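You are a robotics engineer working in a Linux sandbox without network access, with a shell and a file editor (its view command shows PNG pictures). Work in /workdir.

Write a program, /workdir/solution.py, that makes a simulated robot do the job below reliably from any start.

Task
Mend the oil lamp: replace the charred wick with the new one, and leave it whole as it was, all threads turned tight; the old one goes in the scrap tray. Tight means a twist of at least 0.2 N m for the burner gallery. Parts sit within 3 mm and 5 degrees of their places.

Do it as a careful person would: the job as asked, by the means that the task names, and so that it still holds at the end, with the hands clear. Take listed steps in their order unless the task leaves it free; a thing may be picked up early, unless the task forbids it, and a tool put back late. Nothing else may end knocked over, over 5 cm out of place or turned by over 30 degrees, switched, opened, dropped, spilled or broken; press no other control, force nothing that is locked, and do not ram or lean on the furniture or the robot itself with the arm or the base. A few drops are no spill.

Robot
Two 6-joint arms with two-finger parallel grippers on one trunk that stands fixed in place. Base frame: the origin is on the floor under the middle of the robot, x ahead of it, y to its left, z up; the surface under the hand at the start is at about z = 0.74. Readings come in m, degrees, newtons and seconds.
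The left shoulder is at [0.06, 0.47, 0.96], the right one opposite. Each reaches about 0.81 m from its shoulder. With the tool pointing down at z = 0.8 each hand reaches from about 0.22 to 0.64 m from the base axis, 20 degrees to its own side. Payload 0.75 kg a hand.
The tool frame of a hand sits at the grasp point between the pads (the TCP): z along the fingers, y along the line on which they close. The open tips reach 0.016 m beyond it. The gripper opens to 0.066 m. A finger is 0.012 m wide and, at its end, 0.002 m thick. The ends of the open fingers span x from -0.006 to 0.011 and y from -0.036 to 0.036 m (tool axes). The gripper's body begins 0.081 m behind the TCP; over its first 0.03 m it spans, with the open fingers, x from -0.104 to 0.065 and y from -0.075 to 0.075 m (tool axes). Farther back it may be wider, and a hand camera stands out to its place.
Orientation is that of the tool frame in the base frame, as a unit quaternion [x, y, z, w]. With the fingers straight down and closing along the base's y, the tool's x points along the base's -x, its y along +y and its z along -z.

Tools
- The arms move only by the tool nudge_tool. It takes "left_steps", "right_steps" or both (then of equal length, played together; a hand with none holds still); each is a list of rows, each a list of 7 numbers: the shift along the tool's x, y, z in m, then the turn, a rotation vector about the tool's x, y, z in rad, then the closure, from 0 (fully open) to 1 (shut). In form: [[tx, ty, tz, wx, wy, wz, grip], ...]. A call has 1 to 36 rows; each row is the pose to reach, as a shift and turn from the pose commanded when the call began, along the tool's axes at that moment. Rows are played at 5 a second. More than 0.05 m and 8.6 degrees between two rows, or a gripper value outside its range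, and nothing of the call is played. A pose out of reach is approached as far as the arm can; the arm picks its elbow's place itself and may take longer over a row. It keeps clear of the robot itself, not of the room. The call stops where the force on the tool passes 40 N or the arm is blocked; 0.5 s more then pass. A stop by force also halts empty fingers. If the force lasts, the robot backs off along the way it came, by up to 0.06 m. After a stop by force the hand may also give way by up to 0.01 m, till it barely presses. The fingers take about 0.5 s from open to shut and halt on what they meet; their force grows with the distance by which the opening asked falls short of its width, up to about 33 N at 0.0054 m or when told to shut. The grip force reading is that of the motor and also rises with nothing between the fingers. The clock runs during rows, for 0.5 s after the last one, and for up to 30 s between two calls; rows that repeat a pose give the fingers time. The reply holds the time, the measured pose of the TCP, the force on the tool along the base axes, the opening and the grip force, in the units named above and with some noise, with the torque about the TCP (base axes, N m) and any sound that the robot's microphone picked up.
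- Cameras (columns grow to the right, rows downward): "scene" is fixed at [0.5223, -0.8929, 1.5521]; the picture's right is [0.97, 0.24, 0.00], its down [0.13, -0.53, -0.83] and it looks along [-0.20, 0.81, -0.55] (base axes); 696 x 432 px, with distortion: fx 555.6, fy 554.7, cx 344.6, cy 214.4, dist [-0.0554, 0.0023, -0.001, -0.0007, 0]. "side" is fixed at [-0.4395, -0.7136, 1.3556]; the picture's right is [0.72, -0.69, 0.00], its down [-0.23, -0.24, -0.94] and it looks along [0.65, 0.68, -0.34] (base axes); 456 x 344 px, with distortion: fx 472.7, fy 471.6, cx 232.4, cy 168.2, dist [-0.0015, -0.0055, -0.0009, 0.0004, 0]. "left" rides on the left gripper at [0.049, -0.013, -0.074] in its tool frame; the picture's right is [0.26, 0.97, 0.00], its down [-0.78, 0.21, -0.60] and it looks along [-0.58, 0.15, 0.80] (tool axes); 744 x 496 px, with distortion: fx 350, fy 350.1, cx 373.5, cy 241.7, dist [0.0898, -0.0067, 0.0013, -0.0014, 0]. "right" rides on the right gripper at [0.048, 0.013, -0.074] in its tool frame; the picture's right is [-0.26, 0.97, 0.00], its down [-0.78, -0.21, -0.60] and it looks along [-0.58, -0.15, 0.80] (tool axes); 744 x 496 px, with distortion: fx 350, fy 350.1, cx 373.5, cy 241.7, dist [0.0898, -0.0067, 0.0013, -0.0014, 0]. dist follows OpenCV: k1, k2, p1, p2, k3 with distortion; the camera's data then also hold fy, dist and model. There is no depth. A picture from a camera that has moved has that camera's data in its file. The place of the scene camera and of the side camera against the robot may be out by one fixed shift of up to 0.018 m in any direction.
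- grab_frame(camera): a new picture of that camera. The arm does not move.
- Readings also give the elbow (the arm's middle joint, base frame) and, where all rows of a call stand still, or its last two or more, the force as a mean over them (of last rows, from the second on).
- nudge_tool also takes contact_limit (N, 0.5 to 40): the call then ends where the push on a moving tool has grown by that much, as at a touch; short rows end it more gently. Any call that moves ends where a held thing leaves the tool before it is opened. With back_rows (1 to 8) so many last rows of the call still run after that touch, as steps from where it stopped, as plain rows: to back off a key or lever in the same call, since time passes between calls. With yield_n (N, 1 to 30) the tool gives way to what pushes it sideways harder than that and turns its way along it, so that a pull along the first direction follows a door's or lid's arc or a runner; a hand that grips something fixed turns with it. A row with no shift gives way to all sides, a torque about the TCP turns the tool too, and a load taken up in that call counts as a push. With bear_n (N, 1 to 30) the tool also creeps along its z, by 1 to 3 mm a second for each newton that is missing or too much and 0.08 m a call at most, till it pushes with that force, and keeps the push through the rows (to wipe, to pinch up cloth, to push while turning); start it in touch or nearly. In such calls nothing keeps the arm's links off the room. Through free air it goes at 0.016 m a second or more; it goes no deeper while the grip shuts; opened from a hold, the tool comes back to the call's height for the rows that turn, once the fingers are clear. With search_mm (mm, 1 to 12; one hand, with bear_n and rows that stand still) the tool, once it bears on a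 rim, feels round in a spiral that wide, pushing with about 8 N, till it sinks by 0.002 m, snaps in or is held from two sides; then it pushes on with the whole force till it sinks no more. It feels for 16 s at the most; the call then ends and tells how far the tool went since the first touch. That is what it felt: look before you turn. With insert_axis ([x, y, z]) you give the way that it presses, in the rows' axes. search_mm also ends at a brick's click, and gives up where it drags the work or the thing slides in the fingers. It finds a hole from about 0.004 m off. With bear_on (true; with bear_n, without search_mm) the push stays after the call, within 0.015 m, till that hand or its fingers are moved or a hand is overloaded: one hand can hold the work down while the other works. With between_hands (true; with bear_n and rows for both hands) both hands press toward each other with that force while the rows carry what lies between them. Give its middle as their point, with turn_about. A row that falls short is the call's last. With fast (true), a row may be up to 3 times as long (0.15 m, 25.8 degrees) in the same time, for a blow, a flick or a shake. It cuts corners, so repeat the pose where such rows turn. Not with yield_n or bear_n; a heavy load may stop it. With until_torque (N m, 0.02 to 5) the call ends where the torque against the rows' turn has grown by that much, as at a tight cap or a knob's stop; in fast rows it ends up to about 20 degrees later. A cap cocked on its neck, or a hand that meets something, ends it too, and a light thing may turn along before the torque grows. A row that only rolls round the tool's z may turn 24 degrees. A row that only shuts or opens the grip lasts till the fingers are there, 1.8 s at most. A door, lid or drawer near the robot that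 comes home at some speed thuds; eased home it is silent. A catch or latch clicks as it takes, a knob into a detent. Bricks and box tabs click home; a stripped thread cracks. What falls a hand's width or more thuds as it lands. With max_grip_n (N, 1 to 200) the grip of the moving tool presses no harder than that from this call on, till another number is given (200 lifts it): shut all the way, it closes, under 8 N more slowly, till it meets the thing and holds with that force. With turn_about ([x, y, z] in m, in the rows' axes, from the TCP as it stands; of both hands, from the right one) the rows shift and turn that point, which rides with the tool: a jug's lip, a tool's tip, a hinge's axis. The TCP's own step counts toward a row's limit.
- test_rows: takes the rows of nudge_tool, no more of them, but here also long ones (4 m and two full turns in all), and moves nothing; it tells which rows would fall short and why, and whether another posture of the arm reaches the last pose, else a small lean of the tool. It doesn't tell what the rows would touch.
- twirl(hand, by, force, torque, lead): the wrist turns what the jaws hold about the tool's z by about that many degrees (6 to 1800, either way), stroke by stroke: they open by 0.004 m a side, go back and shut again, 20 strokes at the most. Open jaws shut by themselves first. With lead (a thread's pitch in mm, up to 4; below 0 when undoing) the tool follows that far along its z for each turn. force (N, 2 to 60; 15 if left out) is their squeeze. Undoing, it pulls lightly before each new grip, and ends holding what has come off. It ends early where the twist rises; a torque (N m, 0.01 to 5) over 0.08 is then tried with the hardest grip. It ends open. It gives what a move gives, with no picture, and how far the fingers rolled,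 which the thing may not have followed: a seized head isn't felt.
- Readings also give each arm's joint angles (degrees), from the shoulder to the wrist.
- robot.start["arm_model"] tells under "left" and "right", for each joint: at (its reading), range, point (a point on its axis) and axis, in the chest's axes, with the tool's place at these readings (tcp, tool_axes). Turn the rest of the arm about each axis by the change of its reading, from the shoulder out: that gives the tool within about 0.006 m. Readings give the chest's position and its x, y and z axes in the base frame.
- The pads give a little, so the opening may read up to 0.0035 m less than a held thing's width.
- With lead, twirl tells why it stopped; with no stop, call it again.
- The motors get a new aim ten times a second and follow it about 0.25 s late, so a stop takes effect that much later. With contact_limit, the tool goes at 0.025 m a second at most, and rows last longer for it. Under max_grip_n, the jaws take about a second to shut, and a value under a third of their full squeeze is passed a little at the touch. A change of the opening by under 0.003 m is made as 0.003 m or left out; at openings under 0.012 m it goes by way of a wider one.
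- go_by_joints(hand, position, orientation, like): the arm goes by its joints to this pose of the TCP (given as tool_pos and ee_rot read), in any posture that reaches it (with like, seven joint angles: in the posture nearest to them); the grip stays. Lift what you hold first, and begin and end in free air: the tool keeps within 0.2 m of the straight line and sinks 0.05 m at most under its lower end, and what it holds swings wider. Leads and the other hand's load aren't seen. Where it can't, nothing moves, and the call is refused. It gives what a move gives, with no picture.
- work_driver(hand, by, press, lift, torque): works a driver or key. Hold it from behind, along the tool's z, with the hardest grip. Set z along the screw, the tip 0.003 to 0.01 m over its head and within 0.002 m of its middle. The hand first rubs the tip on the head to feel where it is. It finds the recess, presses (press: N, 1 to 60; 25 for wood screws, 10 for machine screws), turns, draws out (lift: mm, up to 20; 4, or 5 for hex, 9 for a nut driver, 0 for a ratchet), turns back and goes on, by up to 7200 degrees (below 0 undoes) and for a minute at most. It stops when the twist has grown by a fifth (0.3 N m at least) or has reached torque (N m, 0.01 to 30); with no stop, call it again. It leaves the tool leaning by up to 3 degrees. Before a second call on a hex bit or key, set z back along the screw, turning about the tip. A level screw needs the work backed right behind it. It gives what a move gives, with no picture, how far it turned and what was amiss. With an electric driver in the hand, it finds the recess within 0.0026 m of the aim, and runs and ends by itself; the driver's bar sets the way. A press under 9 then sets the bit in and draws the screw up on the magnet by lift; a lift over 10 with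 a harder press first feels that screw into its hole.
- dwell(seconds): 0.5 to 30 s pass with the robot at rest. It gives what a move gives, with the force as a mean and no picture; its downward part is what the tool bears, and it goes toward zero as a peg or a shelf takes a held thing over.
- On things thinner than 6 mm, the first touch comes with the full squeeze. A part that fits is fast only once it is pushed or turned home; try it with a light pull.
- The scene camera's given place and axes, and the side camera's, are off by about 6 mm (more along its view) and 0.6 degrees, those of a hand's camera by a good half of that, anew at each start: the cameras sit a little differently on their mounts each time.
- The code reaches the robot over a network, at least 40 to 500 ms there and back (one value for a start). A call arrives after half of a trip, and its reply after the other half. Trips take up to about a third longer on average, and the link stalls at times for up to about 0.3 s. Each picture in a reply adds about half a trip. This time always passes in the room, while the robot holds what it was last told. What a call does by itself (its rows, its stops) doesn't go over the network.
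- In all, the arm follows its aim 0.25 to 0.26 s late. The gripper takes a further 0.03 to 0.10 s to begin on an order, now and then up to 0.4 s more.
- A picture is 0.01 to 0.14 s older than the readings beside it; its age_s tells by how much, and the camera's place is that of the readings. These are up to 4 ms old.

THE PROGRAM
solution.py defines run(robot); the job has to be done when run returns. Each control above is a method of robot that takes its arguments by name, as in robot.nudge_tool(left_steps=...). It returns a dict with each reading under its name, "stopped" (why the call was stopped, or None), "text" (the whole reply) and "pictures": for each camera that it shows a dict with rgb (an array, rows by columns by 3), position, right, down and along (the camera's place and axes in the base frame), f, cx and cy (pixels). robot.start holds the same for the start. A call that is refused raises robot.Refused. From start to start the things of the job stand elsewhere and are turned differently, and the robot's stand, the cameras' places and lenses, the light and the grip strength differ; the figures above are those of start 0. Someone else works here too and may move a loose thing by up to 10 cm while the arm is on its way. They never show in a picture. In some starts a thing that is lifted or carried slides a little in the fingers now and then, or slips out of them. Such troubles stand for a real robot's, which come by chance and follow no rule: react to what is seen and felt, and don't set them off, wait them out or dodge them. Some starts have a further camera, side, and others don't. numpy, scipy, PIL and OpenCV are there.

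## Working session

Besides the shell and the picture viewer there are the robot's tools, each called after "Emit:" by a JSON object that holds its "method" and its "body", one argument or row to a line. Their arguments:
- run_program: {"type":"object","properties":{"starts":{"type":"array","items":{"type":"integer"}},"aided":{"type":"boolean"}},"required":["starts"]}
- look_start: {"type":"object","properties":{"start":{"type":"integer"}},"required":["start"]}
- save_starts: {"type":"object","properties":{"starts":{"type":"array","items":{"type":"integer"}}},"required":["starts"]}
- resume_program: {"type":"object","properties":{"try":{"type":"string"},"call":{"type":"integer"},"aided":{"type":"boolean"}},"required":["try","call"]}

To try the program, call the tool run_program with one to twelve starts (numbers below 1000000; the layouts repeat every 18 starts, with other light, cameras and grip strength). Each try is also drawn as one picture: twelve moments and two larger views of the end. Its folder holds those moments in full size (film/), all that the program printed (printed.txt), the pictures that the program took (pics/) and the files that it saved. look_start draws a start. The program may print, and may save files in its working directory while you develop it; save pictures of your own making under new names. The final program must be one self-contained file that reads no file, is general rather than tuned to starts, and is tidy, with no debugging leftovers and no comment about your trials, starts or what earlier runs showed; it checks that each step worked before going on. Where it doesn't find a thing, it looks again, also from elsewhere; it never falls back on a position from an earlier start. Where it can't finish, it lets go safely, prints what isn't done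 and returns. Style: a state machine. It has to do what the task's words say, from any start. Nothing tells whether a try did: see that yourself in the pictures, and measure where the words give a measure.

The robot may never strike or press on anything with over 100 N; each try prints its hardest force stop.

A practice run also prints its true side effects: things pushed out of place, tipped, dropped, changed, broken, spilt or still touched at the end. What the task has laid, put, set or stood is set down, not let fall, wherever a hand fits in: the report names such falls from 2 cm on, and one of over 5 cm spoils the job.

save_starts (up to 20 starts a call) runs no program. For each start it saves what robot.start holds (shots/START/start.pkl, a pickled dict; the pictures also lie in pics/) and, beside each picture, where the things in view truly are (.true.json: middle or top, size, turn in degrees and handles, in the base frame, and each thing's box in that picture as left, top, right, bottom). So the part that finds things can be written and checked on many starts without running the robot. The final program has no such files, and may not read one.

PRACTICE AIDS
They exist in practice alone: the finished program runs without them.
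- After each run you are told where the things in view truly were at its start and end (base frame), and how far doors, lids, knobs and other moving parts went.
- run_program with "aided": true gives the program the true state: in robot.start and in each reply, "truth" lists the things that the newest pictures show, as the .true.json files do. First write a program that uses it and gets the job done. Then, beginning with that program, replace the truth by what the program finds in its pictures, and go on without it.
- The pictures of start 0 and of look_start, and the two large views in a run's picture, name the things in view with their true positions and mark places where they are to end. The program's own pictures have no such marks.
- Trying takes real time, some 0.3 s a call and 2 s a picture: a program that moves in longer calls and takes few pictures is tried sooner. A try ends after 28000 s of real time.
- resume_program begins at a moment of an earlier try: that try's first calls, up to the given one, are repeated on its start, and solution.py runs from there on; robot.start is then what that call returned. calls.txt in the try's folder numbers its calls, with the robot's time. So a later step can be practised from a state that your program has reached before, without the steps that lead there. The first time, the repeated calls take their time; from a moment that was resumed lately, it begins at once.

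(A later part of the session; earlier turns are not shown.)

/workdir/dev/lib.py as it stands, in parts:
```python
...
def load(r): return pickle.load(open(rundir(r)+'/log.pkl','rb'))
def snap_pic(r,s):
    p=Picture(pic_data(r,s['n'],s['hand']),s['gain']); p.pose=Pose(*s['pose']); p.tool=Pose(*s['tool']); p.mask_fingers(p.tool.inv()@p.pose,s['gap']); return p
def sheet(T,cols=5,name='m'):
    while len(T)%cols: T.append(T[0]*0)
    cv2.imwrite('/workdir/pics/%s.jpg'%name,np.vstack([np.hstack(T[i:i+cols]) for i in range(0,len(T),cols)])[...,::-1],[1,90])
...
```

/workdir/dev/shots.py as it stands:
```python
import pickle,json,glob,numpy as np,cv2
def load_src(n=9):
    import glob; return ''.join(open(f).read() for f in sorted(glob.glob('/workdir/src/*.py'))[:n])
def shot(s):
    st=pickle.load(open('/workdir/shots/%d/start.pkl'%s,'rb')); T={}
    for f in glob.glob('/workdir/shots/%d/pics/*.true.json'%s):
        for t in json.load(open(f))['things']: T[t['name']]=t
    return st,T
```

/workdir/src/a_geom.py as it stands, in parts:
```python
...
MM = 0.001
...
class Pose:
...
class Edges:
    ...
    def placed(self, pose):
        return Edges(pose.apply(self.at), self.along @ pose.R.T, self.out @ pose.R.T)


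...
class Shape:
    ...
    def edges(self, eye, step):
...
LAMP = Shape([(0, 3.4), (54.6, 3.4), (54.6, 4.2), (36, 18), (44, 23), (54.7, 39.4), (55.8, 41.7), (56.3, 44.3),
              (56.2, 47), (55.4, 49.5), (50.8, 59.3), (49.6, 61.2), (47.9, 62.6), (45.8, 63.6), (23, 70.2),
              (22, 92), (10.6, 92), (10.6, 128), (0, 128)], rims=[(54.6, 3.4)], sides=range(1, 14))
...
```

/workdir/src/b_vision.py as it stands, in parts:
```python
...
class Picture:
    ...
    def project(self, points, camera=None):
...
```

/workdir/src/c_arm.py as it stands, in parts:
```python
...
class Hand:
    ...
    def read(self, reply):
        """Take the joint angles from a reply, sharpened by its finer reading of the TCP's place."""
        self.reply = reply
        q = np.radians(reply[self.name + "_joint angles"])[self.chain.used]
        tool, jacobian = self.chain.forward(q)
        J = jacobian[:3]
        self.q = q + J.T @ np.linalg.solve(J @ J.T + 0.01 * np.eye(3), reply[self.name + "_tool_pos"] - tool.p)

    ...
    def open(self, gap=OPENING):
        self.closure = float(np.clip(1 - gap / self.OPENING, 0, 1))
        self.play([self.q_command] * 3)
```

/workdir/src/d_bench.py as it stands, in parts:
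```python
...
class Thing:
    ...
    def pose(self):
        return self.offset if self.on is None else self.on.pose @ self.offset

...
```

```bash
cd /workdir && cat src/b_vision.py; ls; ls tries 2>/dev/null | tail -30
```

```text
# ---------------------------------------------------------------- pictures

def sample(image, uv):
    flat = uv.reshape(-1, 2).astype(np.float32)
    padded = np.resize(flat, (len(flat) // 1024 + 1, 1024, 2))
    values = cv2.remap(image, padded, None, cv2.INTER_LINEAR, borderMode=cv2.BORDER_REPLICATE)
    return values.reshape((-1,) + image.shape[2:])[:len(flat)].reshape(uv.shape[:-1] + image.shape[2:])


def distinct(uv, cell):
    """The numbers of some of these pixels, one for each cell of the picture that has any."""
    return np.unique(np.floor(uv / cell) @ [1, 1e4], return_index=True)[1]


def warmth(rgb):
    """High on brass and wood, below zero on the blue mat."""
    return (rgb[..., 0] - rgb[..., 2]) / (rgb.sum(-1) + 30)


def redness(rgb):
    return (rgb[..., 0] - 2 * rgb[..., 1] + rgb[..., 2]) / (rgb.sum(-1) + 30)


def like_brass(rgb):
    return (warmth(rgb) > 0.13) & (redness(rgb) < 0.33 * warmth(rgb))


def like_mat(rgb):
    return (warmth(rgb) < -0.035) & (rgb.sum(-1) > 130) & (rgb.sum(-1) < 420)


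def like_tray(rgb):
    return (redness(rgb) > 0.09) & (redness(rgb) > 0.6 * warmth(rgb))


def brassy(colours):
    return np.mean(like_brass(colours)) > 0.2


def sooty(colours):
    return np.percentile(colours.min(1), 85) < 85


def pale(colours):
    return not sooty(colours)


def grey(colours):
    return np.median(warmth(colours)) < 0.06


def glassy(colours):
    """As green as the mat but less blue: the chimney, seen from its side."""
    return np.mean((redness(colours) < -0.008) & (abs(warmth(colours) + 0.012) < 0.04) & (colours.min(1) > 80)) > 0.4


def white_balance(rgb):
    """The gain of each colour that makes the picture's palest parts a neutral light grey."""
    pixels = rgb.reshape(-1, 3).astype(np.float32)
    return 200 / np.median(pixels[pixels.min(1) >= np.percentile(pixels.min(1), 88)], 0)


def edge_field(rgb, blur=0):
    """Each pixel's edge as a vector at twice its angle, of length near 1 for any clear edge."""
    soft = np.sqrt(rgb + 5)
    soft = cv2.GaussianBlur(soft, (0, 0), blur) if blur else soft
    gx, gy = cv2.Sobel(soft, cv2.CV_32F, 1, 0) / 8, cv2.Sobel(soft, cv2.CV_32F, 0, 1) / 8
    size = np.sqrt((gx * gx + gy * gy).sum(2))
    knee = 0.15 / (1 + blur)
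    return np.stack([(gx * gx - gy * gy).sum(2), 2 * (gx * gy).sum(2)], -1) / (size * (size + knee) + 1e-6)[..., None]


def stated_pose(data):
    axes = np.array([data["right"], data["down"], data["along"]]).T
    return Pose(data["position"], Rotation.from_matrix(axes).as_matrix())


class Picture:
    """One picture of a hand's camera. Its pose and the tool's are set by the hand that took it."""

    def __init__(self, data, gain):
        self.rgb = cv2.GaussianBlur((data["rgb"] * gain).astype(np.float32), (0, 0), 0.6)
        self.focal = np.array([data["f"], data.get("fy", data["f"])])
        self.centre = np.array([data["cx"], data["cy"]])
        self.dist = np.array(data.get("dist", np.zeros(5)), float)
        self.size = np.array(self.rgb.shape[1::-1])
        self.pose = self.tool = self.q = None
        self.gap = 0.0
        self.fields = {}
        self.fingers = np.zeros(self.rgb.shape[:2], np.float32)

    def project(self, points, camera=None):
        camera = camera or self.pose
        local = (points - camera.p) @ camera.R
        depth = np.maximum(local[..., 2], 1e-3)
        x, y = local[..., 0] / depth, local[..., 1] / depth
        k1, k2, p1, p2, k3 = self.dist
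        r2 = np.minimum(x * x + y * y, 3.0)
        grow = 1 + r2 * (k1 + r2 * (k2 + r2 * k3))
        uv = np.stack([x * grow + 2 * p1 * x * y + p2 * (r2 + 2 * x * x),
                       y * grow + 2 * p2 * x * y + p1 * (r2 + 2 * y * y)], -1)
        return np.clip(uv, -20, 20) * self.focal + self.centre

    def rays(self, uv):
        K = np.array([[self.focal[0], 0, self.centre[0]], [0, self.focal[1], self.centre[1]], [0, 0, 1]])
        xy = cv2.undistortPoints(np.array(uv, float).reshape(-1, 1, 2), K, self.dist).reshape(-1, 2)
        return np.c_[xy, np.ones(len(xy))] @ self.pose.R.T

    def on_level(self, uv, z):
        rays = self.rays(uv)
        return self.pose.p + rays * ((z - self.pose.p[2]) / np.minimum(rays[:, 2], -1e-3))[:, None]

    def inside(self, uv):
        return np.all((uv > 3) & (uv < self.size - 4), -1)

    def mask_fingers(self, mount, gap):
        self.gap = gap
        mask = np.zeros(self.fingers.shape, np.uint8)
        for side in (-1, 1):
            corners = finger_corners(gap, side, 68 * MM)
            rim = np.vstack([np.linspace(a, b, 12) for a, b in zip(corners, np.roll(corners, -1, 0))])
            cv2.fillConvexPoly(mask, cv2.convexHull(self.project(rim, mount).astype(np.int32)), 1)
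        self.fingers = cv2.dilate(mask, np.ones((9, 9))).astype(np.float32)

    def shows(self, points):
        """Which points lie in the picture and are not behind a finger."""
        uv = self.project(points)
        between = abs((points - self.tool.p) @ self.tool.R[:, 1]) < self.gap / 2 - 0.3 * MM
        return self.inside(uv) & (between | (sample(self.fingers, uv) < 0.5))

    def overlooks(self, points):
        """Which points it shows steeply enough from above to find a part there."""
        return self.shows(points) & (apart(points, self.pose.p) < 1.15 * (self.pose.p[2] - points[..., 2]))

    def top_view(self, z, cell):
        """The picture laid onto a level of the work area: the cells' places, colours, and which are in view."""
        x, y = np.arange(0.1, 0.7, cell), np.arange(-0.45, 0.65, cell)
        places = lattice(x, y, [z]).reshape(len(x), len(y), 3)
        uv = self.project(places)
        return places, sample(self.rgb, uv), self.inside(uv) & (sample(self.fingers, uv) < 0.5)

    def frame(self, edges, camera=None):
        """The edges' pixels and outward normals."""
        uv = self.project(edges.at, camera)
        along = self.project(edges.at + 1e-4 * edges.along, camera) - uv
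        normal = unit(np.c_[along[:, 1], -along[:, 0]])
        outward = np.sum(normal * (self.project(edges.at + 1e-4 * edges.out, camera) - uv), 1)
        return uv, np.where(outward[:, None] < 0, -normal, normal)

    def snap(self, uv, normal, spread, kind):
        """How far along each normal the likeliest edge of this kind lies, and whether there is one."""
        reach = np.ceil(1.5 * spread + 0.5) + 2
        steps = np.arange(-reach, reach + 0.1, 0.5)
        colours = sample(self.rgb, uv[:, None] + normal[:, None] * steps[:, None])
        inner, outer, steps = colours[:, :-8], colours[:, 8:], steps[4:-4]
        slope = np.linalg.norm(colours[:, 5:-3] - colours[:, 3:-5], axis=2)
        fit = np.clip(slope / (1.2 if kind == "any" else 2.5) - 1, 0, 1)
        if kind == "warm":
            fit *= np.clip((warmth(inner) - warmth(outer)) / 0.12 - 0.5, 0, 1) * ~like_tray(inner)
        elif kind == "dark":
            fit *= (inner.mean(2) < 75) & (outer.mean(2) > inner.mean(2) + 6)
        peak = np.zeros(slope.shape, bool)
        peak[:, 1:-1] = (slope[:, 1:-1] >= slope[:, :-2]) & (slope[:, 1:-1] > slope[:, 2:])
        score = fit * peak * np.sqrt(slope) * np.exp(-0.5 * (steps / spread) ** 2)
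        rows, best = np.arange(len(uv)), np.clip(score.argmax(1), 1, len(steps) - 2)
        a, b, c = slope[rows, best - 1], slope[rows, best], slope[rows, best + 1]
        offset = steps[best] + np.clip(0.25 * (a - c) / np.minimum(a - 2 * b + c, -1e-6), -0.5, 0.5)
        return offset, score[rows, best] > 0.3

    def support(self, uv, normal, blur=0, smear=0):
        """From 1 where the picture has an edge across the normal to -1 where it has one along it.

        The picture may be blurred before its edges are taken, and they may be smeared afterwards."""
        if (blur, smear) not in self.fields:
            field = edge_field(self.rgb, blur)
            if smear:
                field = cv2.GaussianBlur(field * (1 - self.fingers[..., None]), (0, 0), smear)
                field[[0, -1]] = field[:, [0, -1]] = 0
            self.fields[blur, smear] = field
        field = sample(self.fields[blur, smear], uv)
        return field[..., 0] * (normal[..., 0] ** 2 - normal[..., 1] ** 2) + field[..., 1] * 2 * normal.prod(-1)

    @cached_property
    def warm_edges(self):
        """All pixels where brass or wood borders on the mat, with their normals."""
        smooth = cv2.GaussianBlur(warmth(self.rgb), (0, 0), 0.8)
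        gx, gy = cv2.Sobel(smooth, cv2.CV_32F, 1, 0), cv2.Sobel(smooth, cv2.CV_32F, 0, 1)
        v, u = np.nonzero(cv2.Canny((gx * 1250).astype(np.int16), (gy * 1250).astype(np.int16), 150, 300,
                                    L2gradient=True) * (self.fingers == 0))
        uv, normal = np.c_[u, v].astype(float), -unit(np.c_[gx[v, u], gy[v, u]])
        inner, outer = sample(self.rgb, uv - 1.5 * normal), sample(self.rgb, uv + 4 * normal)
        keep = (like_mat(outer) & (warmth(inner) > warmth(outer) + 0.13) & (warmth(inner) > 0.06)
                & (redness(inner) < 0.33 * warmth(inner)))
        return uv[keep], normal[keep]


def pose_jacobian(picture, points, normal, pivot, camera=None):
    """Pixels along the normals per shift of the points and per turn about the pivot."""
    uv = picture.project(points, camera)
    shift = np.stack([np.sum((picture.project(points + d, camera) - uv) * normal, 1) for d in np.eye(3) * 1e-5], 1)
    return np.c_[shift, np.cross(points - pivot, shift)] / 1e-5


def robust_step(jacobian, offset, weight, state, prior_info, scale):
    """One reweighted Gauss-Newton step on a state with a zero-mean prior; gives the step and the information."""
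    step = np.zeros(len(state))
    for _ in range(3):
        w = weight / (1 + ((offset - jacobian @ step) / scale) ** 2)
        info = jacobian.T @ (jacobian * w[:, None]) + prior_info
        step = np.linalg.solve(info, jacobian.T @ (w * offset) - prior_info @ state)
    return step, info


def fit_mount(picture, mount, gap):
    """The camera's true place on the hand, from the outline of the fingers."""
    edges = finger_edges(gap, 12 * MM)
    uv, normal = picture.frame(edges, mount)
    grid = np.arange(-12, 12.1, 0.75) * MM
    shifts = lattice(grid, grid, grid)
    moved = picture.project(edges.at[::2] - shifts[:, None], mount)
    light = np.log(picture.rgb.mean(2) + 10)
    contrast = sample(light, moved + 3 * normal[::2]) - sample(light, moved - 3 * normal[::2])
    state = np.r_[shifts[np.clip(contrast, -0.4, 0.4).sum(1).argmax()], np.zeros(3)]
    prior = np.diag(np.repeat([5 * MM, 0.3 * DEG], 3) ** -2.0)
    edges = finger_edges(gap, 30 * MM)
    for spread in (5, 3, 2, 1, 1):
        camera = mount.plus(state)
        uv, normal = picture.frame(edges, camera)
        offset, found = picture.snap(uv, normal, spread, "dark")
        jacobian = -pose_jacobian(picture, edges.at, normal, camera.p, camera)
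        state += robust_step(jacobian, offset, found * 1.0, state, prior, 0.4 * spread)[0]
    return mount.plus(state), np.mean(found & (abs(offset) < 0.8))


def match_site(picture, mat, lamp, hidden, spread, rough):
    """Match the edges of the mat and the lamp to those of the picture, at most about spread pixels away.

    Gives, for each match: the pixels that it moves for a change of the camera's pose (6 numbers), the mat's
    (x, y, turn) and the lamp's (x, y); the pixels that it is off; its weight; and whether it is the mat's."""
    eye = picture.pose.p - lamp.p
    outline = LAMP.edges(eye, 1.5 * MM)
    beside = outline.at + 1.5 * MM * unit(outline.out) - eye
    against_mat = ~LAMP.hides(eye - beside * eye[2] / np.minimum(beside[:, 2:], -MM), eye)
    outline = outline[against_mat & (apart(outline.at, 0) > 42 * MM)].placed(lamp)
    border = mat_edges(4 * MM).placed(mat)
    edges = Edges.join([outline, border[~LAMP.hides(border.at - lamp.p, eye)]])
    keep = picture.shows(edges.at) & ~hidden(edges.at, picture.pose.p)
    edges, is_mat = edges[keep], (np.arange(len(edges)) >= len(outline))[keep]
    uv, normal = picture.frame(edges)
    moves = pose_jacobian(picture, edges.at, normal, picture.pose.p)
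    of_mat = np.c_[moves[:, :2], np.cross(edges.at - mat.p, moves[:, :3])[:, 2]]
    jacobian = np.c_[-moves, of_mat * is_mat[:, None], moves[:, :2] * ~is_mat[:, None]]
    if rough and len(uv) and len(picture.warm_edges[0]):
        seen, seen_normal = picture.warm_edges
        stretch = 3 * spread + 10
        distance, k = cKDTree(np.c_[uv, stretch * normal]).query(np.c_[seen, stretch * seen_normal])
        weight = 0.5 / spread ** 2 / (1 + (distance / (spread + 3)) ** 2) ** 2
        return jacobian[k], np.sum((seen - uv[k]) * normal[k], 1), weight, is_mat[k]
    offset, found = picture.snap(uv, normal, spread, "warm")
    return jacobian, offset, found * np.where(is_mat, 1.0, 0.5), is_mat


def visible_edges(picture, shape, pose, hidden, step):
    edges = shape.edges(pose.inv().apply(picture.pose.p), step).placed(pose)
    return edges[picture.shows(edges.at) & ~hidden(edges.at, picture.pose.p)]


def fit_part(picture, shape, guess, slack, tilt, hidden):
    """Fit a part's pose to its edges; slack (along the base axes) and tilt tell how far off the guess may be.

    Gives the pose and the share of its edge points that the picture bears out."""
    top = Pose(UP * shape.rims[0, 1])
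    start, state, into_base = guess @ top, np.zeros(6), block_diag(np.eye(3), guess.R)
    spreads = np.r_[slack, tilt, tilt, 1e-4]
    pixel = np.linalg.norm(start.p - picture.pose.p) / picture.focal[0]
    units = np.repeat([pixel, 2 * pixel / shape.height], 3)

    def pose_at(state):
        return start.plus(into_base @ state) @ top.inv()

    def scan(state, reach, blur):
        """The best state on a grid round this one; with no turn in the grid, by the part's upper end alone."""
        edges, centre = visible_edges(picture, shape, pose_at(state), hidden, 7 * pixel), start.p + state[:3]
        edges = edges if reach[3] else edges[(centre - edges.at) @ guess.R[:, 2] < 45 * MM]
        if len(edges) < 12:
            return state
        counts = np.minimum(np.round(reach / (units * (1 + blur))), 12)
        steps = lattice(*(np.arange(-n, n + 1) / max(n, 1) for n in counts)) * reach
        moved = edges.at + steps[:, None, :3] + np.cross(steps[:, None, 3:] @ guess.R.T, edges.at - centre)
        score = picture.support(picture.project(moved), picture.frame(edges)[1], blur).mean(1)
        return state + steps[np.argmax(score - 0.006 * np.sum(((state + steps) / spreads) ** 2, 1))]

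    shifts, turns = 2.5 * spreads * [1, 1, 1, 0, 0, 0], 2.5 * spreads * [0, 0, 0, 1, 1, 0]
    state = scan(scan(state, shifts, 1.2), np.minimum(shifts, 3 * units), 0)
    state = scan(state, turns, 0.6)
    for spread in (3, 2, 1.5, 1, 1):
        edges = visible_edges(picture, shape, pose_at(state), hidden, 3 * pixel)
        if len(edges) < 20:
            return guess, 0.0
        uv, normal = picture.frame(edges)
        offset, found = picture.snap(uv, normal, spread, "any")
        jacobian = pose_jacobian(picture, edges.at, normal, start.p + state[:3]) @ into_base
        state = state + robust_step(jacobian, offset, found * 1.0, state, np.diag(spreads ** -2.0), 0.4 * spread)[0]
    agree = found & (abs(offset) < 0.9) & (picture.support(uv + normal * offset[:, None], normal) > 0.25)
    return pose_at(state), float(agree[distinct(uv, 3.5)].mean())


def likely_poses(picture, shape, places, reach, tilts):
    """Poses of a part that rests, so tilted, within reach of these places; first those that best suit the edges."""
    cell, options = 1.5 * MM + shape.height / 25, []
    grid = np.linspace(-reach, reach, int(2 * reach / cell) + 2)
    shifts = lattice(grid, grid, [0])
    for place in places:
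        for tilt in tilts:
            for heading in np.linspace(0, 2 * np.pi, 1 + int(24 * abs(np.sin(tilt)) ** 0.5), endpoint=False):
                pose = shape.resting(place, heading, tilt)
                edges = shape.edges(pose.inv().apply(picture.pose.p), cell).placed(pose)
                edges = edges[distinct(picture.project(edges.at), 1.8 * cell / MM)]
                left = (edges.at - pose.p) @ np.cross(pose.R[:, 2], pose.p - picture.pose.p) > 0
                support = picture.support(picture.project(edges.at + shifts[:, None]), picture.frame(edges)[1],
                                          smear=0.5 * cell / MM)
                score = np.minimum(support @ left, support @ ~left) / np.sqrt(len(edges) + 1)
                options.append((score.max(), pose.shifted(shifts[score.argmax()])))
    return [pose for _, pose in sorted(options, key=lambda option: -option[0])]


def correlate(image, kernel):
    return cv2.filter2D(image.astype(np.float32), -1, kernel.astype(np.float32), borderType=cv2.BORDER_CONSTANT)


def find_mat(pictures):
    """Roughly where the mat lies: the place of its outline that holds most of its colour and least of the table's."""
    cell, blue, white = 4 * MM, False, False
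    for picture in pictures:
        places, colours, seen = picture.top_view(MAT_Z, cell)
        blue, white = blue | seen & like_mat(colours), white | seen & (colours.min(-1) > 150)
    score = correlate(blue - 0.5 * white, np.ones(np.round(2 * MAT_HALF / cell).astype(int))) * cell ** 2
    return Pose(places[score > score.max() - 1e-4].mean(0)) if score.max() > 0.02 else None


def on_mat(mat, places, margin=0.0):
    return np.all(abs(mat.inv().apply(places)[..., :2]) < MAT_HALF - margin, -1)


def find_lamp(picture, mat):
    """Roughly where the lamp stands: a brass disc of its size on the mat."""
    cell = 3 * MM
    places, colours, seen = picture.top_view(MAT_Z + 45 * MM, cell)
    side = np.arange(-29, 30) * cell
    radius = np.hypot(side, side[:, None])
    disc, ring = radius < 48 * MM, (radius > 66 * MM) & (radius < 85 * MM)
    brass = correlate(seen & like_brass(colours), disc / disc.sum())
    score = (brass + 0.6 * correlate(seen & like_mat(colours), ring / ring.sum())) * (brass > 0.5) * on_mat(mat, places)
    return Pose(places.reshape(-1, 3)[score.argmax()] - UP * 45 * MM) if score.max() > 0.85 else None


def find_tray(picture):
    """The middle of the red tray, if enough of it is in view to tell."""
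    places, colours, seen = picture.top_view(MAT_Z + 14 * MM, 2 * MM)
    red = cv2.morphologyEx((seen & like_tray(colours)).astype(np.uint8), cv2.MORPH_OPEN, np.ones((3, 3)))
    for outline in sorted(cv2.findContours(red, cv2.RETR_EXTERNAL, cv2.CHAIN_APPROX_NONE)[0], key=len)[::-1]:
        (col, row), sides, _ = cv2.minAreaRect(outline)
        if np.all(abs(np.sort(sides) * 2 * MM - TRAY_SIZE) < 13 * MM):
            return Pose(places[int(round(row)), int(round(col))] - UP * 14 * MM)
    return None
build.sh
dev
ls_true.py
old
pics
runs
shots
solution.py
src
start0
```

```bash
cd /workdir && ls runs | tail -12; dev/lg 038_start107 385 425 | grep -v " go z" | head -70; grep -c "cal BAD" runs/03[5-8]*/log.txt | grep -v ":0"
```

```text
037_start97
037_start98
037_start99
038_start101
038_start102
038_start103
038_start104
038_start105
038_start106
038_start107
038_start108
x037_start90
385 752 == search chimney left lean 0 -> lamp
387 756 cal ok mat 128/131 lamp 173/175 sur 0 dlamp [0.04 0.08] local [-0.01 -0.05 -0.01] lamp-mat [36.76 -0.42] n 1 err 
387 756 locate chimney best q 0.80 mid [435.48 414.47 775.68] tilt 96 true [436.00 421.00 778.00] 97
387 756 spot chimney True [407.47 350.71 782.74]
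389 774 cal ok mat 131/132 lamp 0/0 sur 1 dlamp [0.08 -0.02] local [0.01 0.18 0.06] lamp-mat [36.77 -0.39] n 1 err 
389 774 fit chimney q 0.72 d [-0.94 -0.15 1.24] axis [22.96 52.14] rel lamp [4.67 182.89 31.98] err [-25.33 -63.11 53.98] tilt 97
389 774 == choose left lean 0 -> lamp
389 774 == grasp chimney left lean -53 -> mat
391 783 cal ok mat 114/184 lamp 141/282 sur 4 dlamp [-0.16 -0.00] local [-0.14 -0.13 0.16] lamp-mat [36.69 -0.37] n 1 err 
391 783 fit chimney q 0.82 d [0.91 -2.16 -1.04] axis [22.25 52.39] rel lamp [5.66 180.71 30.94] err [-24.34 -65.29 52.94] tilt 97
404 806 lower -> False
405 808 shut gap 38.1 grip 25.4 W [-2.68 -0.57 1.47 -0.02 0.09 -0.08]
405 808 == lift chimney left lean -53 -> mat
407 810 cal BAD mat 61/105 lamp 27/201 sur 1 dlamp [-0.19 0.03] local [-0.15 -0.00 0.12] lamp-mat [36.69 -0.37] n 1 err 
407 810 cal BAD mat 61/100 lamp 33/199 sur 2 dlamp [-1.22 21.96] local [-0.14 -0.00 0.11] lamp-mat [36.69 -0.37] n 1 err 
407 810 cal ok mat 61/140 lamp 24/106 sur 2 dlamp [18.86 -5.50] local [-0.14 0.00 0.11] lamp-mat [53.63 -325.43] n 1 err 
407 810 fit chimney q 0.83 d [-1.40 1.51 3.21] axis [23.22 51.99] rel lamp [-5.11 507.55 47.75] in tool [-87.82 -1.87 73.02] err [-36.11 260.55 55.75] tilt 97
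407 810 fit chimney q 0.83 d [-1.44 1.53 3.19] axis [23.24 51.99] rel lamp [-5.14 507.58 47.73] in tool [-87.81 -1.91 73.02] err [-36.14 260.58 55.73] tilt 97
407 810 == set_down chimney left lean -53 -> mat
410 822 cal BAD mat 58/90 lamp 0/82 sur 1 dlamp [0.02 0.01] local [0.06 0.10 -0.11] lamp-mat [53.63 -325.43] n 1 err 
410 822 cal BAD mat 58/90 lamp 0/82 sur 1 dlamp [0.02 0.01] local [0.06 0.10 -0.11] lamp-mat [53.63 -325.43] n 1 err 
410 822 fit chimney q 0.21 d [0.22 0.53 1.02] axis [0.16 -1.10] rel lamp [-69.49 165.87 23.16] in tool [-87.30 -1.50 72.04] err [-60.49 114.87 -3.84] tilt 47
410 822 fit chimney q 0.22 d [-0.30 1.52 1.25] axis [0.38 -1.54] rel lamp [-70.01 166.86 23.40] in tool [-87.18 -0.38 71.87] err [-61.01 115.86 -3.60] tilt 47
410 822 fit chimney q 0.20 d [-8.49 3.31 1.13] axis [3.75 -2.30] rel lamp [-78.20 168.65 23.27] in tool [-83.77 5.40 76.90] err [-69.20 117.65 -3.73] tilt 47
410 822 fit chimney q 0.23 d [-3.02 1.38 1.76] axis [-0.67 -2.86] rel lamp [-67.76 169.73 24.17] in tool [-88.65 0.93 68.70] err [-58.76 118.73 -2.83] tilt 47
410 822 fit chimney q 0.20 d [-5.04 -4.14 -0.60] axis [3.88 1.77] rel lamp [-79.71 158.19 21.59] in tool [-80.88 -2.82 83.13] err [-70.71 107.19 -5.41] tilt 47
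410 822 fit chimney q 0.22 d [-8.46 -4.64 -8.22] axis [-4.73 -4.62] rel lamp [-66.61 167.67 15.00] in tool [-95.86 -1.71 74.23] err [-57.61 116.67 -12.00] tilt 47
410 822 fit chimney q 0.19 d [-7.78 1.56 1.20] axis [8.49 1.39] rel lamp [-89.05 159.87 23.92] in tool [-74.89 3.53 87.53] err [-80.05 108.87 -3.08] tilt 47
410 822 fit chimney q 0.27 d [-5.01 -1.11 -8.35] axis [-10.55 -8.55] rel lamp [-55.00 176.08 16.65] in tool [-103.16 -0.48 61.85] err [-46.00 125.08 -10.35] tilt 47
410 822 fit chimney q 0.20 d [-8.84 4.70 3.61] axis [13.34 2.91] rel lamp [-98.26 158.01 27.75] in tool [-66.60 6.84 92.35] err [-89.26 107.01 0.75] tilt 47
410 822 fit chimney q 0.27 d [-6.15 5.06 -6.90] axis [-15.01 -14.21] rel lamp [-46.56 187.96 21.30] in tool [-107.63 5.43 48.47] err [-37.56 136.96 -5.70] tilt 47
410 822 fit chimney q 0.20 d [-5.55 4.80 6.14] axis [16.99 5.94] rel lamp [-104.56 152.19 33.08] in tool [-57.24 5.30 95.83] err [-95.56 101.19 6.08] tilt 47
410 822 fit chimney q 0.24 d [-5.27 -0.57 -7.15] axis [1.67 -1.76] rel lamp [-74.98 164.77 4.99] in tool [-98.69 -0.16 87.21] err [-65.98 113.77 -22.01] tilt 47
410 822 fit chimney q 0.19 d [1.18 2.71 -6.46] axis [0.72 -2.14] rel lamp [-68.53 168.06 -2.31] in tool [-108.85 -0.92 85.82] err [-59.53 117.06 -29.31] tilt 47
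410 822 fit chimney q 0.20 d [1.79 2.09 1.16] axis [-0.27 -1.67] rel lamp [-67.92 167.43 -2.69] in tool [-109.25 -1.78 85.87] err [-58.92 116.43 -29.69] tilt 47
412 831 lower -> True
417 837 cal BAD mat 76/93 lamp 0/51 sur 1 dlamp [-0.02 -0.02] local [-0.06 0.10 -0.08] lamp-mat [53.63 -325.43] n 1 err 
417 837 cal BAD mat 76/93 lamp 0/51 sur 1 dlamp [-0.02 -0.01] local [-0.06 0.10 -0.08] lamp-mat [53.63 -325.43] n 1 err 
417 837 cal ok mat 76/93 lamp 132/137 sur 1 dlamp [6.08 -16.94] local [-0.05 0.13 -0.03] lamp-mat [17.80 -205.46] n 1 err 
417 837 fit chimney q 0.12 d [-0.04 -3.62 0.01] axis [0.03 -0.11] rel lamp [-33.84 32.58 0.01] err [155.16 -169.42 34.01] tilt 100
417 837 == search chimney left lean -53 -> mat
419 844 cal ok mat 157/189 lamp 217/239 sur 1 dlamp [-0.18 -0.07] local [-0.14 -0.00 0.11] lamp-mat [17.69 -205.43] n 1 err 
419 844 locate chimney best q 0.40 None true [198.00 171.00 769.00] 100
419 844 spot chimney False False
421 877 cal ok mat 132/172 lamp 184/223 sur 1 dlamp [-0.03 0.04] local [0.08 0.01 -0.07] lamp-mat [17.67 -205.39] n 1 err 
421 877 locate chimney best q 0.40 None true [198.00 171.00 770.00] 100
421 877 spot chimney False False
423 906 cal ok mat 161/183 lamp 185/207 sur 0 dlamp [-0.04 -0.01] local [-0.11 -0.04 -0.01] lamp-mat [17.65 -205.35] n 1 err 
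423 906 locate chimney best q 0.62 None true [198.00 171.00 770.00] 100
423 906 spot chimney False False
425 937 cal ok mat 188/211 lamp 117/146 sur 1 dlamp [-0.06 -0.04] local [0.04 0.12 0.14] lamp-mat [17.63 -205.36] n 1 err 
425 937 locate chimney best q 0.37 None true [198.00 171.00 770.00] 100
425 937 spot chimney False False
runs/035_start83/log.txt:3
runs/036_start90/log.txt:3
runs/037_start100/log.txt:1
runs/037_start93/log.txt:3
runs/037_start97/log.txt:5
runs/037_start98/log.txt:1
runs/038_start104/log.txt:1
runs/038_start107/log.txt:10
runs/038_start108/log.txt:7
```

```bash
cd /workdir && cat dev/lib.py dev/views.py; sed -n 1,80p dev/plan.py
```

```text
"""offline helpers"""
import pickle,json,glob,numpy as np,cv2,os,sys,time
exec(''.join(open(f).read() for f in sorted(glob.glob('/workdir/src/*.py'))))
np.set_printoptions(precision=2,suppress=True,linewidth=200,floatmode='fixed',sign=' ')
def rundir(r): return sorted(glob.glob('/workdir/runs/%s*'%r))[0]
def pic_data(r,n,cam=None):
    d=rundir(r); calls=[int(l.split()[0]) for l in open(d+'/calls.txt') if 'grab_frame' in l]
    fs=sorted((f for f in glob.glob(d+'/pics/*.png') if not os.path.basename(f).startswith('000')),key=lambda f:int(os.path.basename(f).split('_')[0]))
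    b=fs[calls.index(n)][:-4]; d=json.load(open(b+'.json')); d['rgb']=cv2.imread(b+'.png')[...,::-1].copy(); return d
def load(r): return pickle.load(open(rundir(r)+'/log.pkl','rb'))
def snap_pic(r,s):
    p=Picture(pic_data(r,s['n'],s['hand']),s['gain']); p.pose=Pose(*s['pose']); p.tool=Pose(*s['tool']); p.mask_fingers(p.tool.inv()@p.pose,s['gap']); return p
def sheet(T,cols=5,name='m'):
    while len(T)%cols: T.append(T[0]*0)
    cv2.imwrite('/workdir/pics/%s.jpg'%name,np.vstack([np.hstack(T[i:i+cols]) for i in range(0,len(T),cols)])[...,::-1],[1,90])
none=lambda p,e:np.zeros(len(p),bool)
def tile(p,pts,tag,size=320,dots=True,pad=12):
    uv=p.project(pts); uv=uv[p.inside(uv)]; c=(uv.min(0)+uv.max(0))/2; half=int(np.ptp(uv,axis=0).max()/2+pad); k=size/2/half
    M=np.array([[-k,0,size/2+k*c[0]],[0,-k,size/2+k*c[1]]]); im=cv2.warpAffine((255*np.clip(p.rgb/255,0,1)**0.8).astype(np.uint8),M,(size,size),flags=cv2.INTER_CUBIC)
    if dots:
        for u,v in uv@M[:,:2].T+M[:,2]: cv2.circle(im,(int(u*16),int(v*16)),12,(255,0,255),-1,cv2.LINE_AA,4)
    cv2.putText(im,tag,(3,14),0,0.5,(255,255,0)); return im
def plot(series,title='',w=560,h=340,xl=None,yl=None):
    """series: list of (x,y,rgb)"""
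    im=np.full((h,w,3),255,np.uint8); X=np.concatenate([np.ravel(s[0]) for s in series]); Y=np.concatenate([np.ravel(s[1]) for s in series])
    xl=xl or (X.min(),X.max()+1e-9); yl=yl or (Y.min(),Y.max()+1e-9)
    fx=lambda x:int(40+(x-xl[0])/(xl[1]-xl[0])*(w-50)); fy=lambda y:int(h-20-(y-yl[0])/(yl[1]-yl[0])*(h-40))
    def ticks(a,b):
        s=10**np.floor(np.log10((b-a)/4)); s*=next(m for m in (1,2,5,10) if (b-a)/s/m<=8); return np.arange(np.ceil(a/s),np.floor(b/s)+1)*s
    for t in ticks(*xl): cv2.line(im,(fx(t),20),(fx(t),h-20),(220,)*3); cv2.putText(im,'%g'%round(t,4),(fx(t)-12,h-5),0,0.4,(0,0,0))
    for t in ticks(*yl): cv2.line(im,(40,fy(t)),(w-10,fy(t)),(220,)*3); cv2.putText(im,'%g'%round(t,4),(2,fy(t)+4),0,0.4,(0,0,0))
    for x,y,c in series:
        for a,b in zip(np.ravel(x),np.ravel(y)): cv2.circle(im,(fx(a),fy(b)),2,c,-1)
    cv2.putText(im,title,(44,14),0,0.5,(0,0,0)); return im
exec(open('/workdir/dev/lib.py').read())
TN={'chimney':'lamp chimney'}
def views(prefixes=('024','025')):
    for pre in prefixes:
        for d in sorted(glob.glob('/workdir/runs/%s*'%pre)):
            r=os.path.basename(d); S,log,st=load(r); last={}
            for s in S:
                last.update(s['truth'])
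                if s['tag'].startswith('view '): n=s['tag'][5:]; yield r,s,n,last[TN.get(n,n)],dict(last)
class FakeHand: pass
def bench_for(s):
    b=Bench([]); 
    for t in [b.mat,b.lamp,b.tray]+b.parts:
        t.on=t.offset=None
    for t in [b.mat,b.lamp,b.tray]+b.parts:
        if t.name in s['things']:
            p,R,on=s['things'][t.name]; t.offset=Pose(p,R)
            if on in('lamp','mat','scrap tray'): t.put({'lamp':b.lamp,'mat':b.mat,'scrap tray':b.tray}[on],Pose(p,R))
    return b
def true_centre(s,t,L): return np.array(t['centre'])+s['things']['lamp'][0]-np.r_[L['oil lamp']['centre'][:2],MAT_Z]
exec(open('/workdir/dev/lib.py').read()); exec(open('/workdir/dev/shots.py').read())
class Fake:
    Refused=KeyError
    def __init__(s,st): s.start=st
_H={}
def job_for(s):
    import copy
    if s not in _H:
        st,T=shot(s); j=Job(Fake(st)); _H[s]=(j,T)
    j,T=_H[s]; j=copy.deepcopy(j); b=j.bench
    L=T['oil lamp']['centre']; B=T['parts board']['centre']
    b.adopt(np.r_[B[:2],0,L[:2],b.state[5:]])
    b.tray.put(b.mat,Pose(np.r_[T['scrap tray']['centre'][:2],MAT_Z])); b.new_wick.put(b.mat,Pose(np.r_[T['new wick']['centre'][:2],MAT_Z]))
    return j,b
def teleport(h,pose):
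    q=h.joints_for(pose,h.chain.rest); assert q is not None; h.q=q
def step(j,out):
    """one planned pick and place, without the robot"""
    b=j.bench
    j.use=lambda h:(h is not j.hand and teleport(j.hand,j.aside(j.hand)),setattr(j,'hand',h))
    st=j.choose()
    if st is State.FINISH: return False
    if st is State.PUSH:
        j.pushes+=1; h,start,stp=j.way_to_push(j.part); j.use(h); h.reply=dict(h.reply,**{h.name+'_finger_gap':0.066})
        if b.route(h,j.above(start)) is None: raise Trouble('no route to push')
        teleport(h,j.above(start)); j.part.put(b.mat,j.part.pose.shifted(0.8*stp)); out.append('PUSH%s%d'%(h.name[0],np.linalg.norm(stp)*1e3)); return True
    h,p=j.hand,j.part
    g=b.to_take(h,p,p.pose,j.lean); st=g is None; g=g or b.to_take(h,p,p.pose,j.lean,True)
    h.reply=dict(h.reply,**{h.name+'_finger_gap':0.066})
    w=b.route(h,j.above(g))
    if w is None: raise Trouble('no route to take '+p.name)
    teleport(h,g); rise=b.rise(p,p.pose.p) if p.on is b.lamp else 0.015
    p.on,p.offset=h,p.held(j.lean); teleport(h,g.raised(rise)); h.reply[h.name+'_finger_gap']=p.width
    place=j.free_place() if j.goal is b.mat else j.end_of(p)[1]
    t=b.to_put(h,p,p.offset,place); st|=t is None; t=t or b.to_put(h,p,p.offset,place,True)
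    w2=b.route(h,t.raised(b.rise(p,place) if j.goal is b.lamp else 0.025))
    if w2 is None: raise Trouble('no route to put '+p.name)
    teleport(h,t); lying=abs(p.landing(p.offset))>p.steady
    p.put(j.goal,p.pose if lying else Pose(place)); teleport(h,j.above(t))
    if p is b.gallery: j.tight=j.goal is b.lamp
    out.append('%s:%s%d%s%s'%(p.name.split()[-1][:2],h.name[0],round(j.lean/DEG),'!'*st,'v'*((len(w)>3)+(len(w2)>3)))+(str(((place-b.lamp.pose.p)[:2]*1e3).round().astype(int).tolist()).replace(' ','') if j.goal is b.mat else ''))
    return True
def job_at(run,n):
    """a Job in the state of the last snapshot up to call n of a run (errors zero)"""
    S,log,st=load(run); s=[s for s in S if s['n']<=n][-1]
    j,b=job_for(int(run.split('start')[1])%18); T=s['things']
    b.adopt(np.r_[T['mat'][0][:2],bearing(T['mat'][1][:,0]),T['lamp'][0][:2],b.state[5:]])
    j.hand=h=j.hands[s['hand']=='right']; teleport(j.hands[1],j.aside(j.hands[1]))
    rep=[l[2] for l in log[:n] if h.name+'_joint angles' in l[2]][-1]; h.read(rep); teleport(h,Pose(*s['tool']))
    h.reply=dict(rep); 
    for t in [b.tray]+b.parts:
        if t.name in T:
            p,R,on=T[t.name]; on={'lamp':b.lamp,'mat':b.mat,'scrap tray':b.tray,'left':j.hands[0],'right':j.hands[1],None:None}[on]
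            if on: t.put(on,Pose(p,R))
            else: t.on,t.offset=None,Pose(p,R)
    return j,b,h,rep
```

```bash
cd /workdir && for r in 035_start83 036_start90 037_start100 037_start93 037_start97 037_start98 038_start104 038_start108; do echo "## $r"; grep -A1 "cal BAD" runs/$r/log.txt | grep " cal " | sed 's/  */ /g' | cut -c1-150; done
cat > /tmp/v.py <<'E'
exec(open('/workdir/dev/lib.py').read())
r='038_start107'; S,log,st=load(r)
T=[]
for n in (391,407):
    s=[s for s in S if s['n']==n][0]; p=snap_pic(r,s)
    im=np.clip(p.rgb,0,255).astype(np.uint8).copy()
    lamp=Pose(*s['things']['lamp'][:2]); e=LAMP.edges(p.pose.p-lamp.p,3*MM).placed(lamp)
    for u,v in p.project(e.at): cv2.circle(im,(int(u),int(v)),1,(255,0,255),-1)
    T.append(im[::-1,::-1].copy())
sheet(T,2)
E
python3 /tmp/v.py
```

```text
## 035_start83
 69 141 cal BAD mat 20/23 lamp 12/83 sur 9 dlamp [-2.81 3.43] local [ 0.04 -0.12 0.11] lamp-mat [39.91 0.30] n 1 err 
 69 141 cal ok mat 20/20 lamp 65/82 sur 0 dlamp [-1.24 6.07] local [-0.03 -0.00 0.08] lamp-mat [38.64 6.37] n 1 err 
175 340 cal BAD mat 57/78 lamp 0/42 sur 0 dlamp [ 0.00 -0.02] local [ 0.01 -0.01 0.01] lamp-mat [37.06 8.28] n 1 err 
175 340 cal BAD mat 57/78 lamp 0/42 sur 0 dlamp [ 0.00 -0.02] local [ 0.01 -0.01 0.01] lamp-mat [37.06 8.28] n 1 err 
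## 036_start90
463 924 cal BAD mat 28/135 lamp 19/97 sur 1 dlamp [0.62 0.02] local [ 0.00 0.01 -0.05] lamp-mat [38.16 3.48] n 1 err 
463 924 cal BAD mat 28/134 lamp 20/98 sur 1 dlamp [ 0.95 -0.96] local [ 0.04 0.00 -0.06] lamp-mat [38.16 3.48] n 1 err 
463 924 cal BAD mat 28/138 lamp 34/276 sur 2 dlamp [17.10 -7.61] local [ 0.03 0.00 -0.07] lamp-mat [ -54.36 -319.70] n 1 err 
## 037_start100
104 334 cal BAD mat 32/32 lamp 11/136 sur 3 dlamp [-1.68 0.43] local [ 0.06 -0.04 -0.05] lamp-mat [40.17 -0.03] n 1 err 
104 334 cal ok mat 31/31 lamp 37/136 sur 0 dlamp [-2.34 5.17] local [ 0.04 -0.00 -0.09] lamp-mat [37.88 5.18] n 1 err 
## 037_start93
 59 149 cal BAD mat 31/44 lamp 61/272 sur 1 dlamp [ 0.03 -0.22] local [-0.11 0.02 -0.14] lamp-mat [39.81 0.35] n 1 err 
 59 149 cal BAD mat 30/44 lamp 61/270 sur 1 dlamp [ 0.04 -0.60] local [-0.12 -0.00 -0.13] lamp-mat [39.81 0.35] n 1 err 
 59 149 cal BAD mat 31/99 lamp 9/190 sur 1 dlamp [ 1.66 -1.07] local [-0.09 -0.00 -0.16] lamp-mat [ 57.86 -203.77] n 1 err 
## 037_start97
393 774 cal BAD mat 25/64 lamp 0/147 sur 0 dlamp [ 0.01 -0.03] local [ 0.01 -0.00 0.02] lamp-mat [37.39 1.18] n 1 err 
393 774 cal BAD mat 25/64 lamp 0/147 sur 0 dlamp [ 0.01 -0.03] local [ 0.01 -0.00 0.01] lamp-mat [37.39 1.18] n 1 err 
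393 774 cal BAD mat 25/127 lamp 24/146 sur 3 dlamp [ 5.78 -33.00] local [ 0.05 0.01 -0.00] lamp-mat [ 124.77 -320.04] n 1 err 
415 811 cal BAD mat 29/74 lamp 0/130 sur 0 dlamp [ 0.01 -0.00] local [ 0.03 -0.00 -0.07] lamp-mat [37.06 1.53] n 1 err 
415 811 cal BAD mat 29/74 lamp 0/130 sur 0 dlamp [ 0.01 -0.00] local [ 0.03 -0.00 -0.08] lamp-mat [37.06 1.53] n 1 err 
## 037_start98
102 235 cal BAD mat 21/29 lamp 2/100 sur 2 dlamp [-1.78 1.02] local [ 0.09 -0.04 -0.01] lamp-mat [35.01 2.20] n 1 err 
102 235 cal ok mat 22/23 lamp 67/75 sur 1 dlamp [2.18 7.84] local [ 0.01 -0.00 -0.14] lamp-mat [37.14 10.06] n 1 err 
## 038_start104
268 515 cal BAD mat 21/41 lamp 1/112 sur 2 dlamp [-0.01 0.16] local [-0.12 -0.04 0.21] lamp-mat [39.55 0.19] n 1 err 
268 515 cal ok mat 24/41 lamp 32/113 sur 1 dlamp [-4.35 8.71] local [-0.14 -0.01 0.10] lamp-mat [35.37 9.01] n 1 err 
## 038_start108
308 563 cal BAD mat 66/269 lamp 154/156 sur 1 dlamp [-0.09 0.04] local [ 0.09 -0.03 -0.00] lamp-mat [40.58 -0.33] n 1 err 
308 563 cal BAD mat 65/269 lamp 155/156 sur 0 dlamp [-0.35 0.07] local [-0.01 0.01 0.02] lamp-mat [40.58 -0.33] n 1 err 
308 563 cal BAD mat 66/269 lamp 155/156 sur 5 dlamp [ 39.12 -17.35] local [-0.01 0.02 0.01] lamp-mat [ 1.17 17.31] n 1 err 
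400 832 cal BAD mat 64/270 lamp 142/144 sur 0 dlamp [-0.02 0.00] local [0.06 0.01 0.00] lamp-mat [40.58 -0.17] n 1 err 
400 832 cal BAD mat 64/270 lamp 143/144 sur 0 dlamp [-0.23 -0.08] local [-0.00 0.00 0.02] lamp-mat [40.58 -0.17] n 1 err 
495 1148 cal BAD mat 65/270 lamp 141/143 sur 1 dlamp [-0.01 0.00] local [ 0.10 -0.02 0.05] lamp-mat [40.54 -0.20] n 1 err 
495 1148 cal BAD mat 65/270 lamp 141/143 sur 0 dlamp [-0.21 0.12] local [0.04 0.01 0.05] lamp-mat [40.54 -0.20] n 1 err 
```

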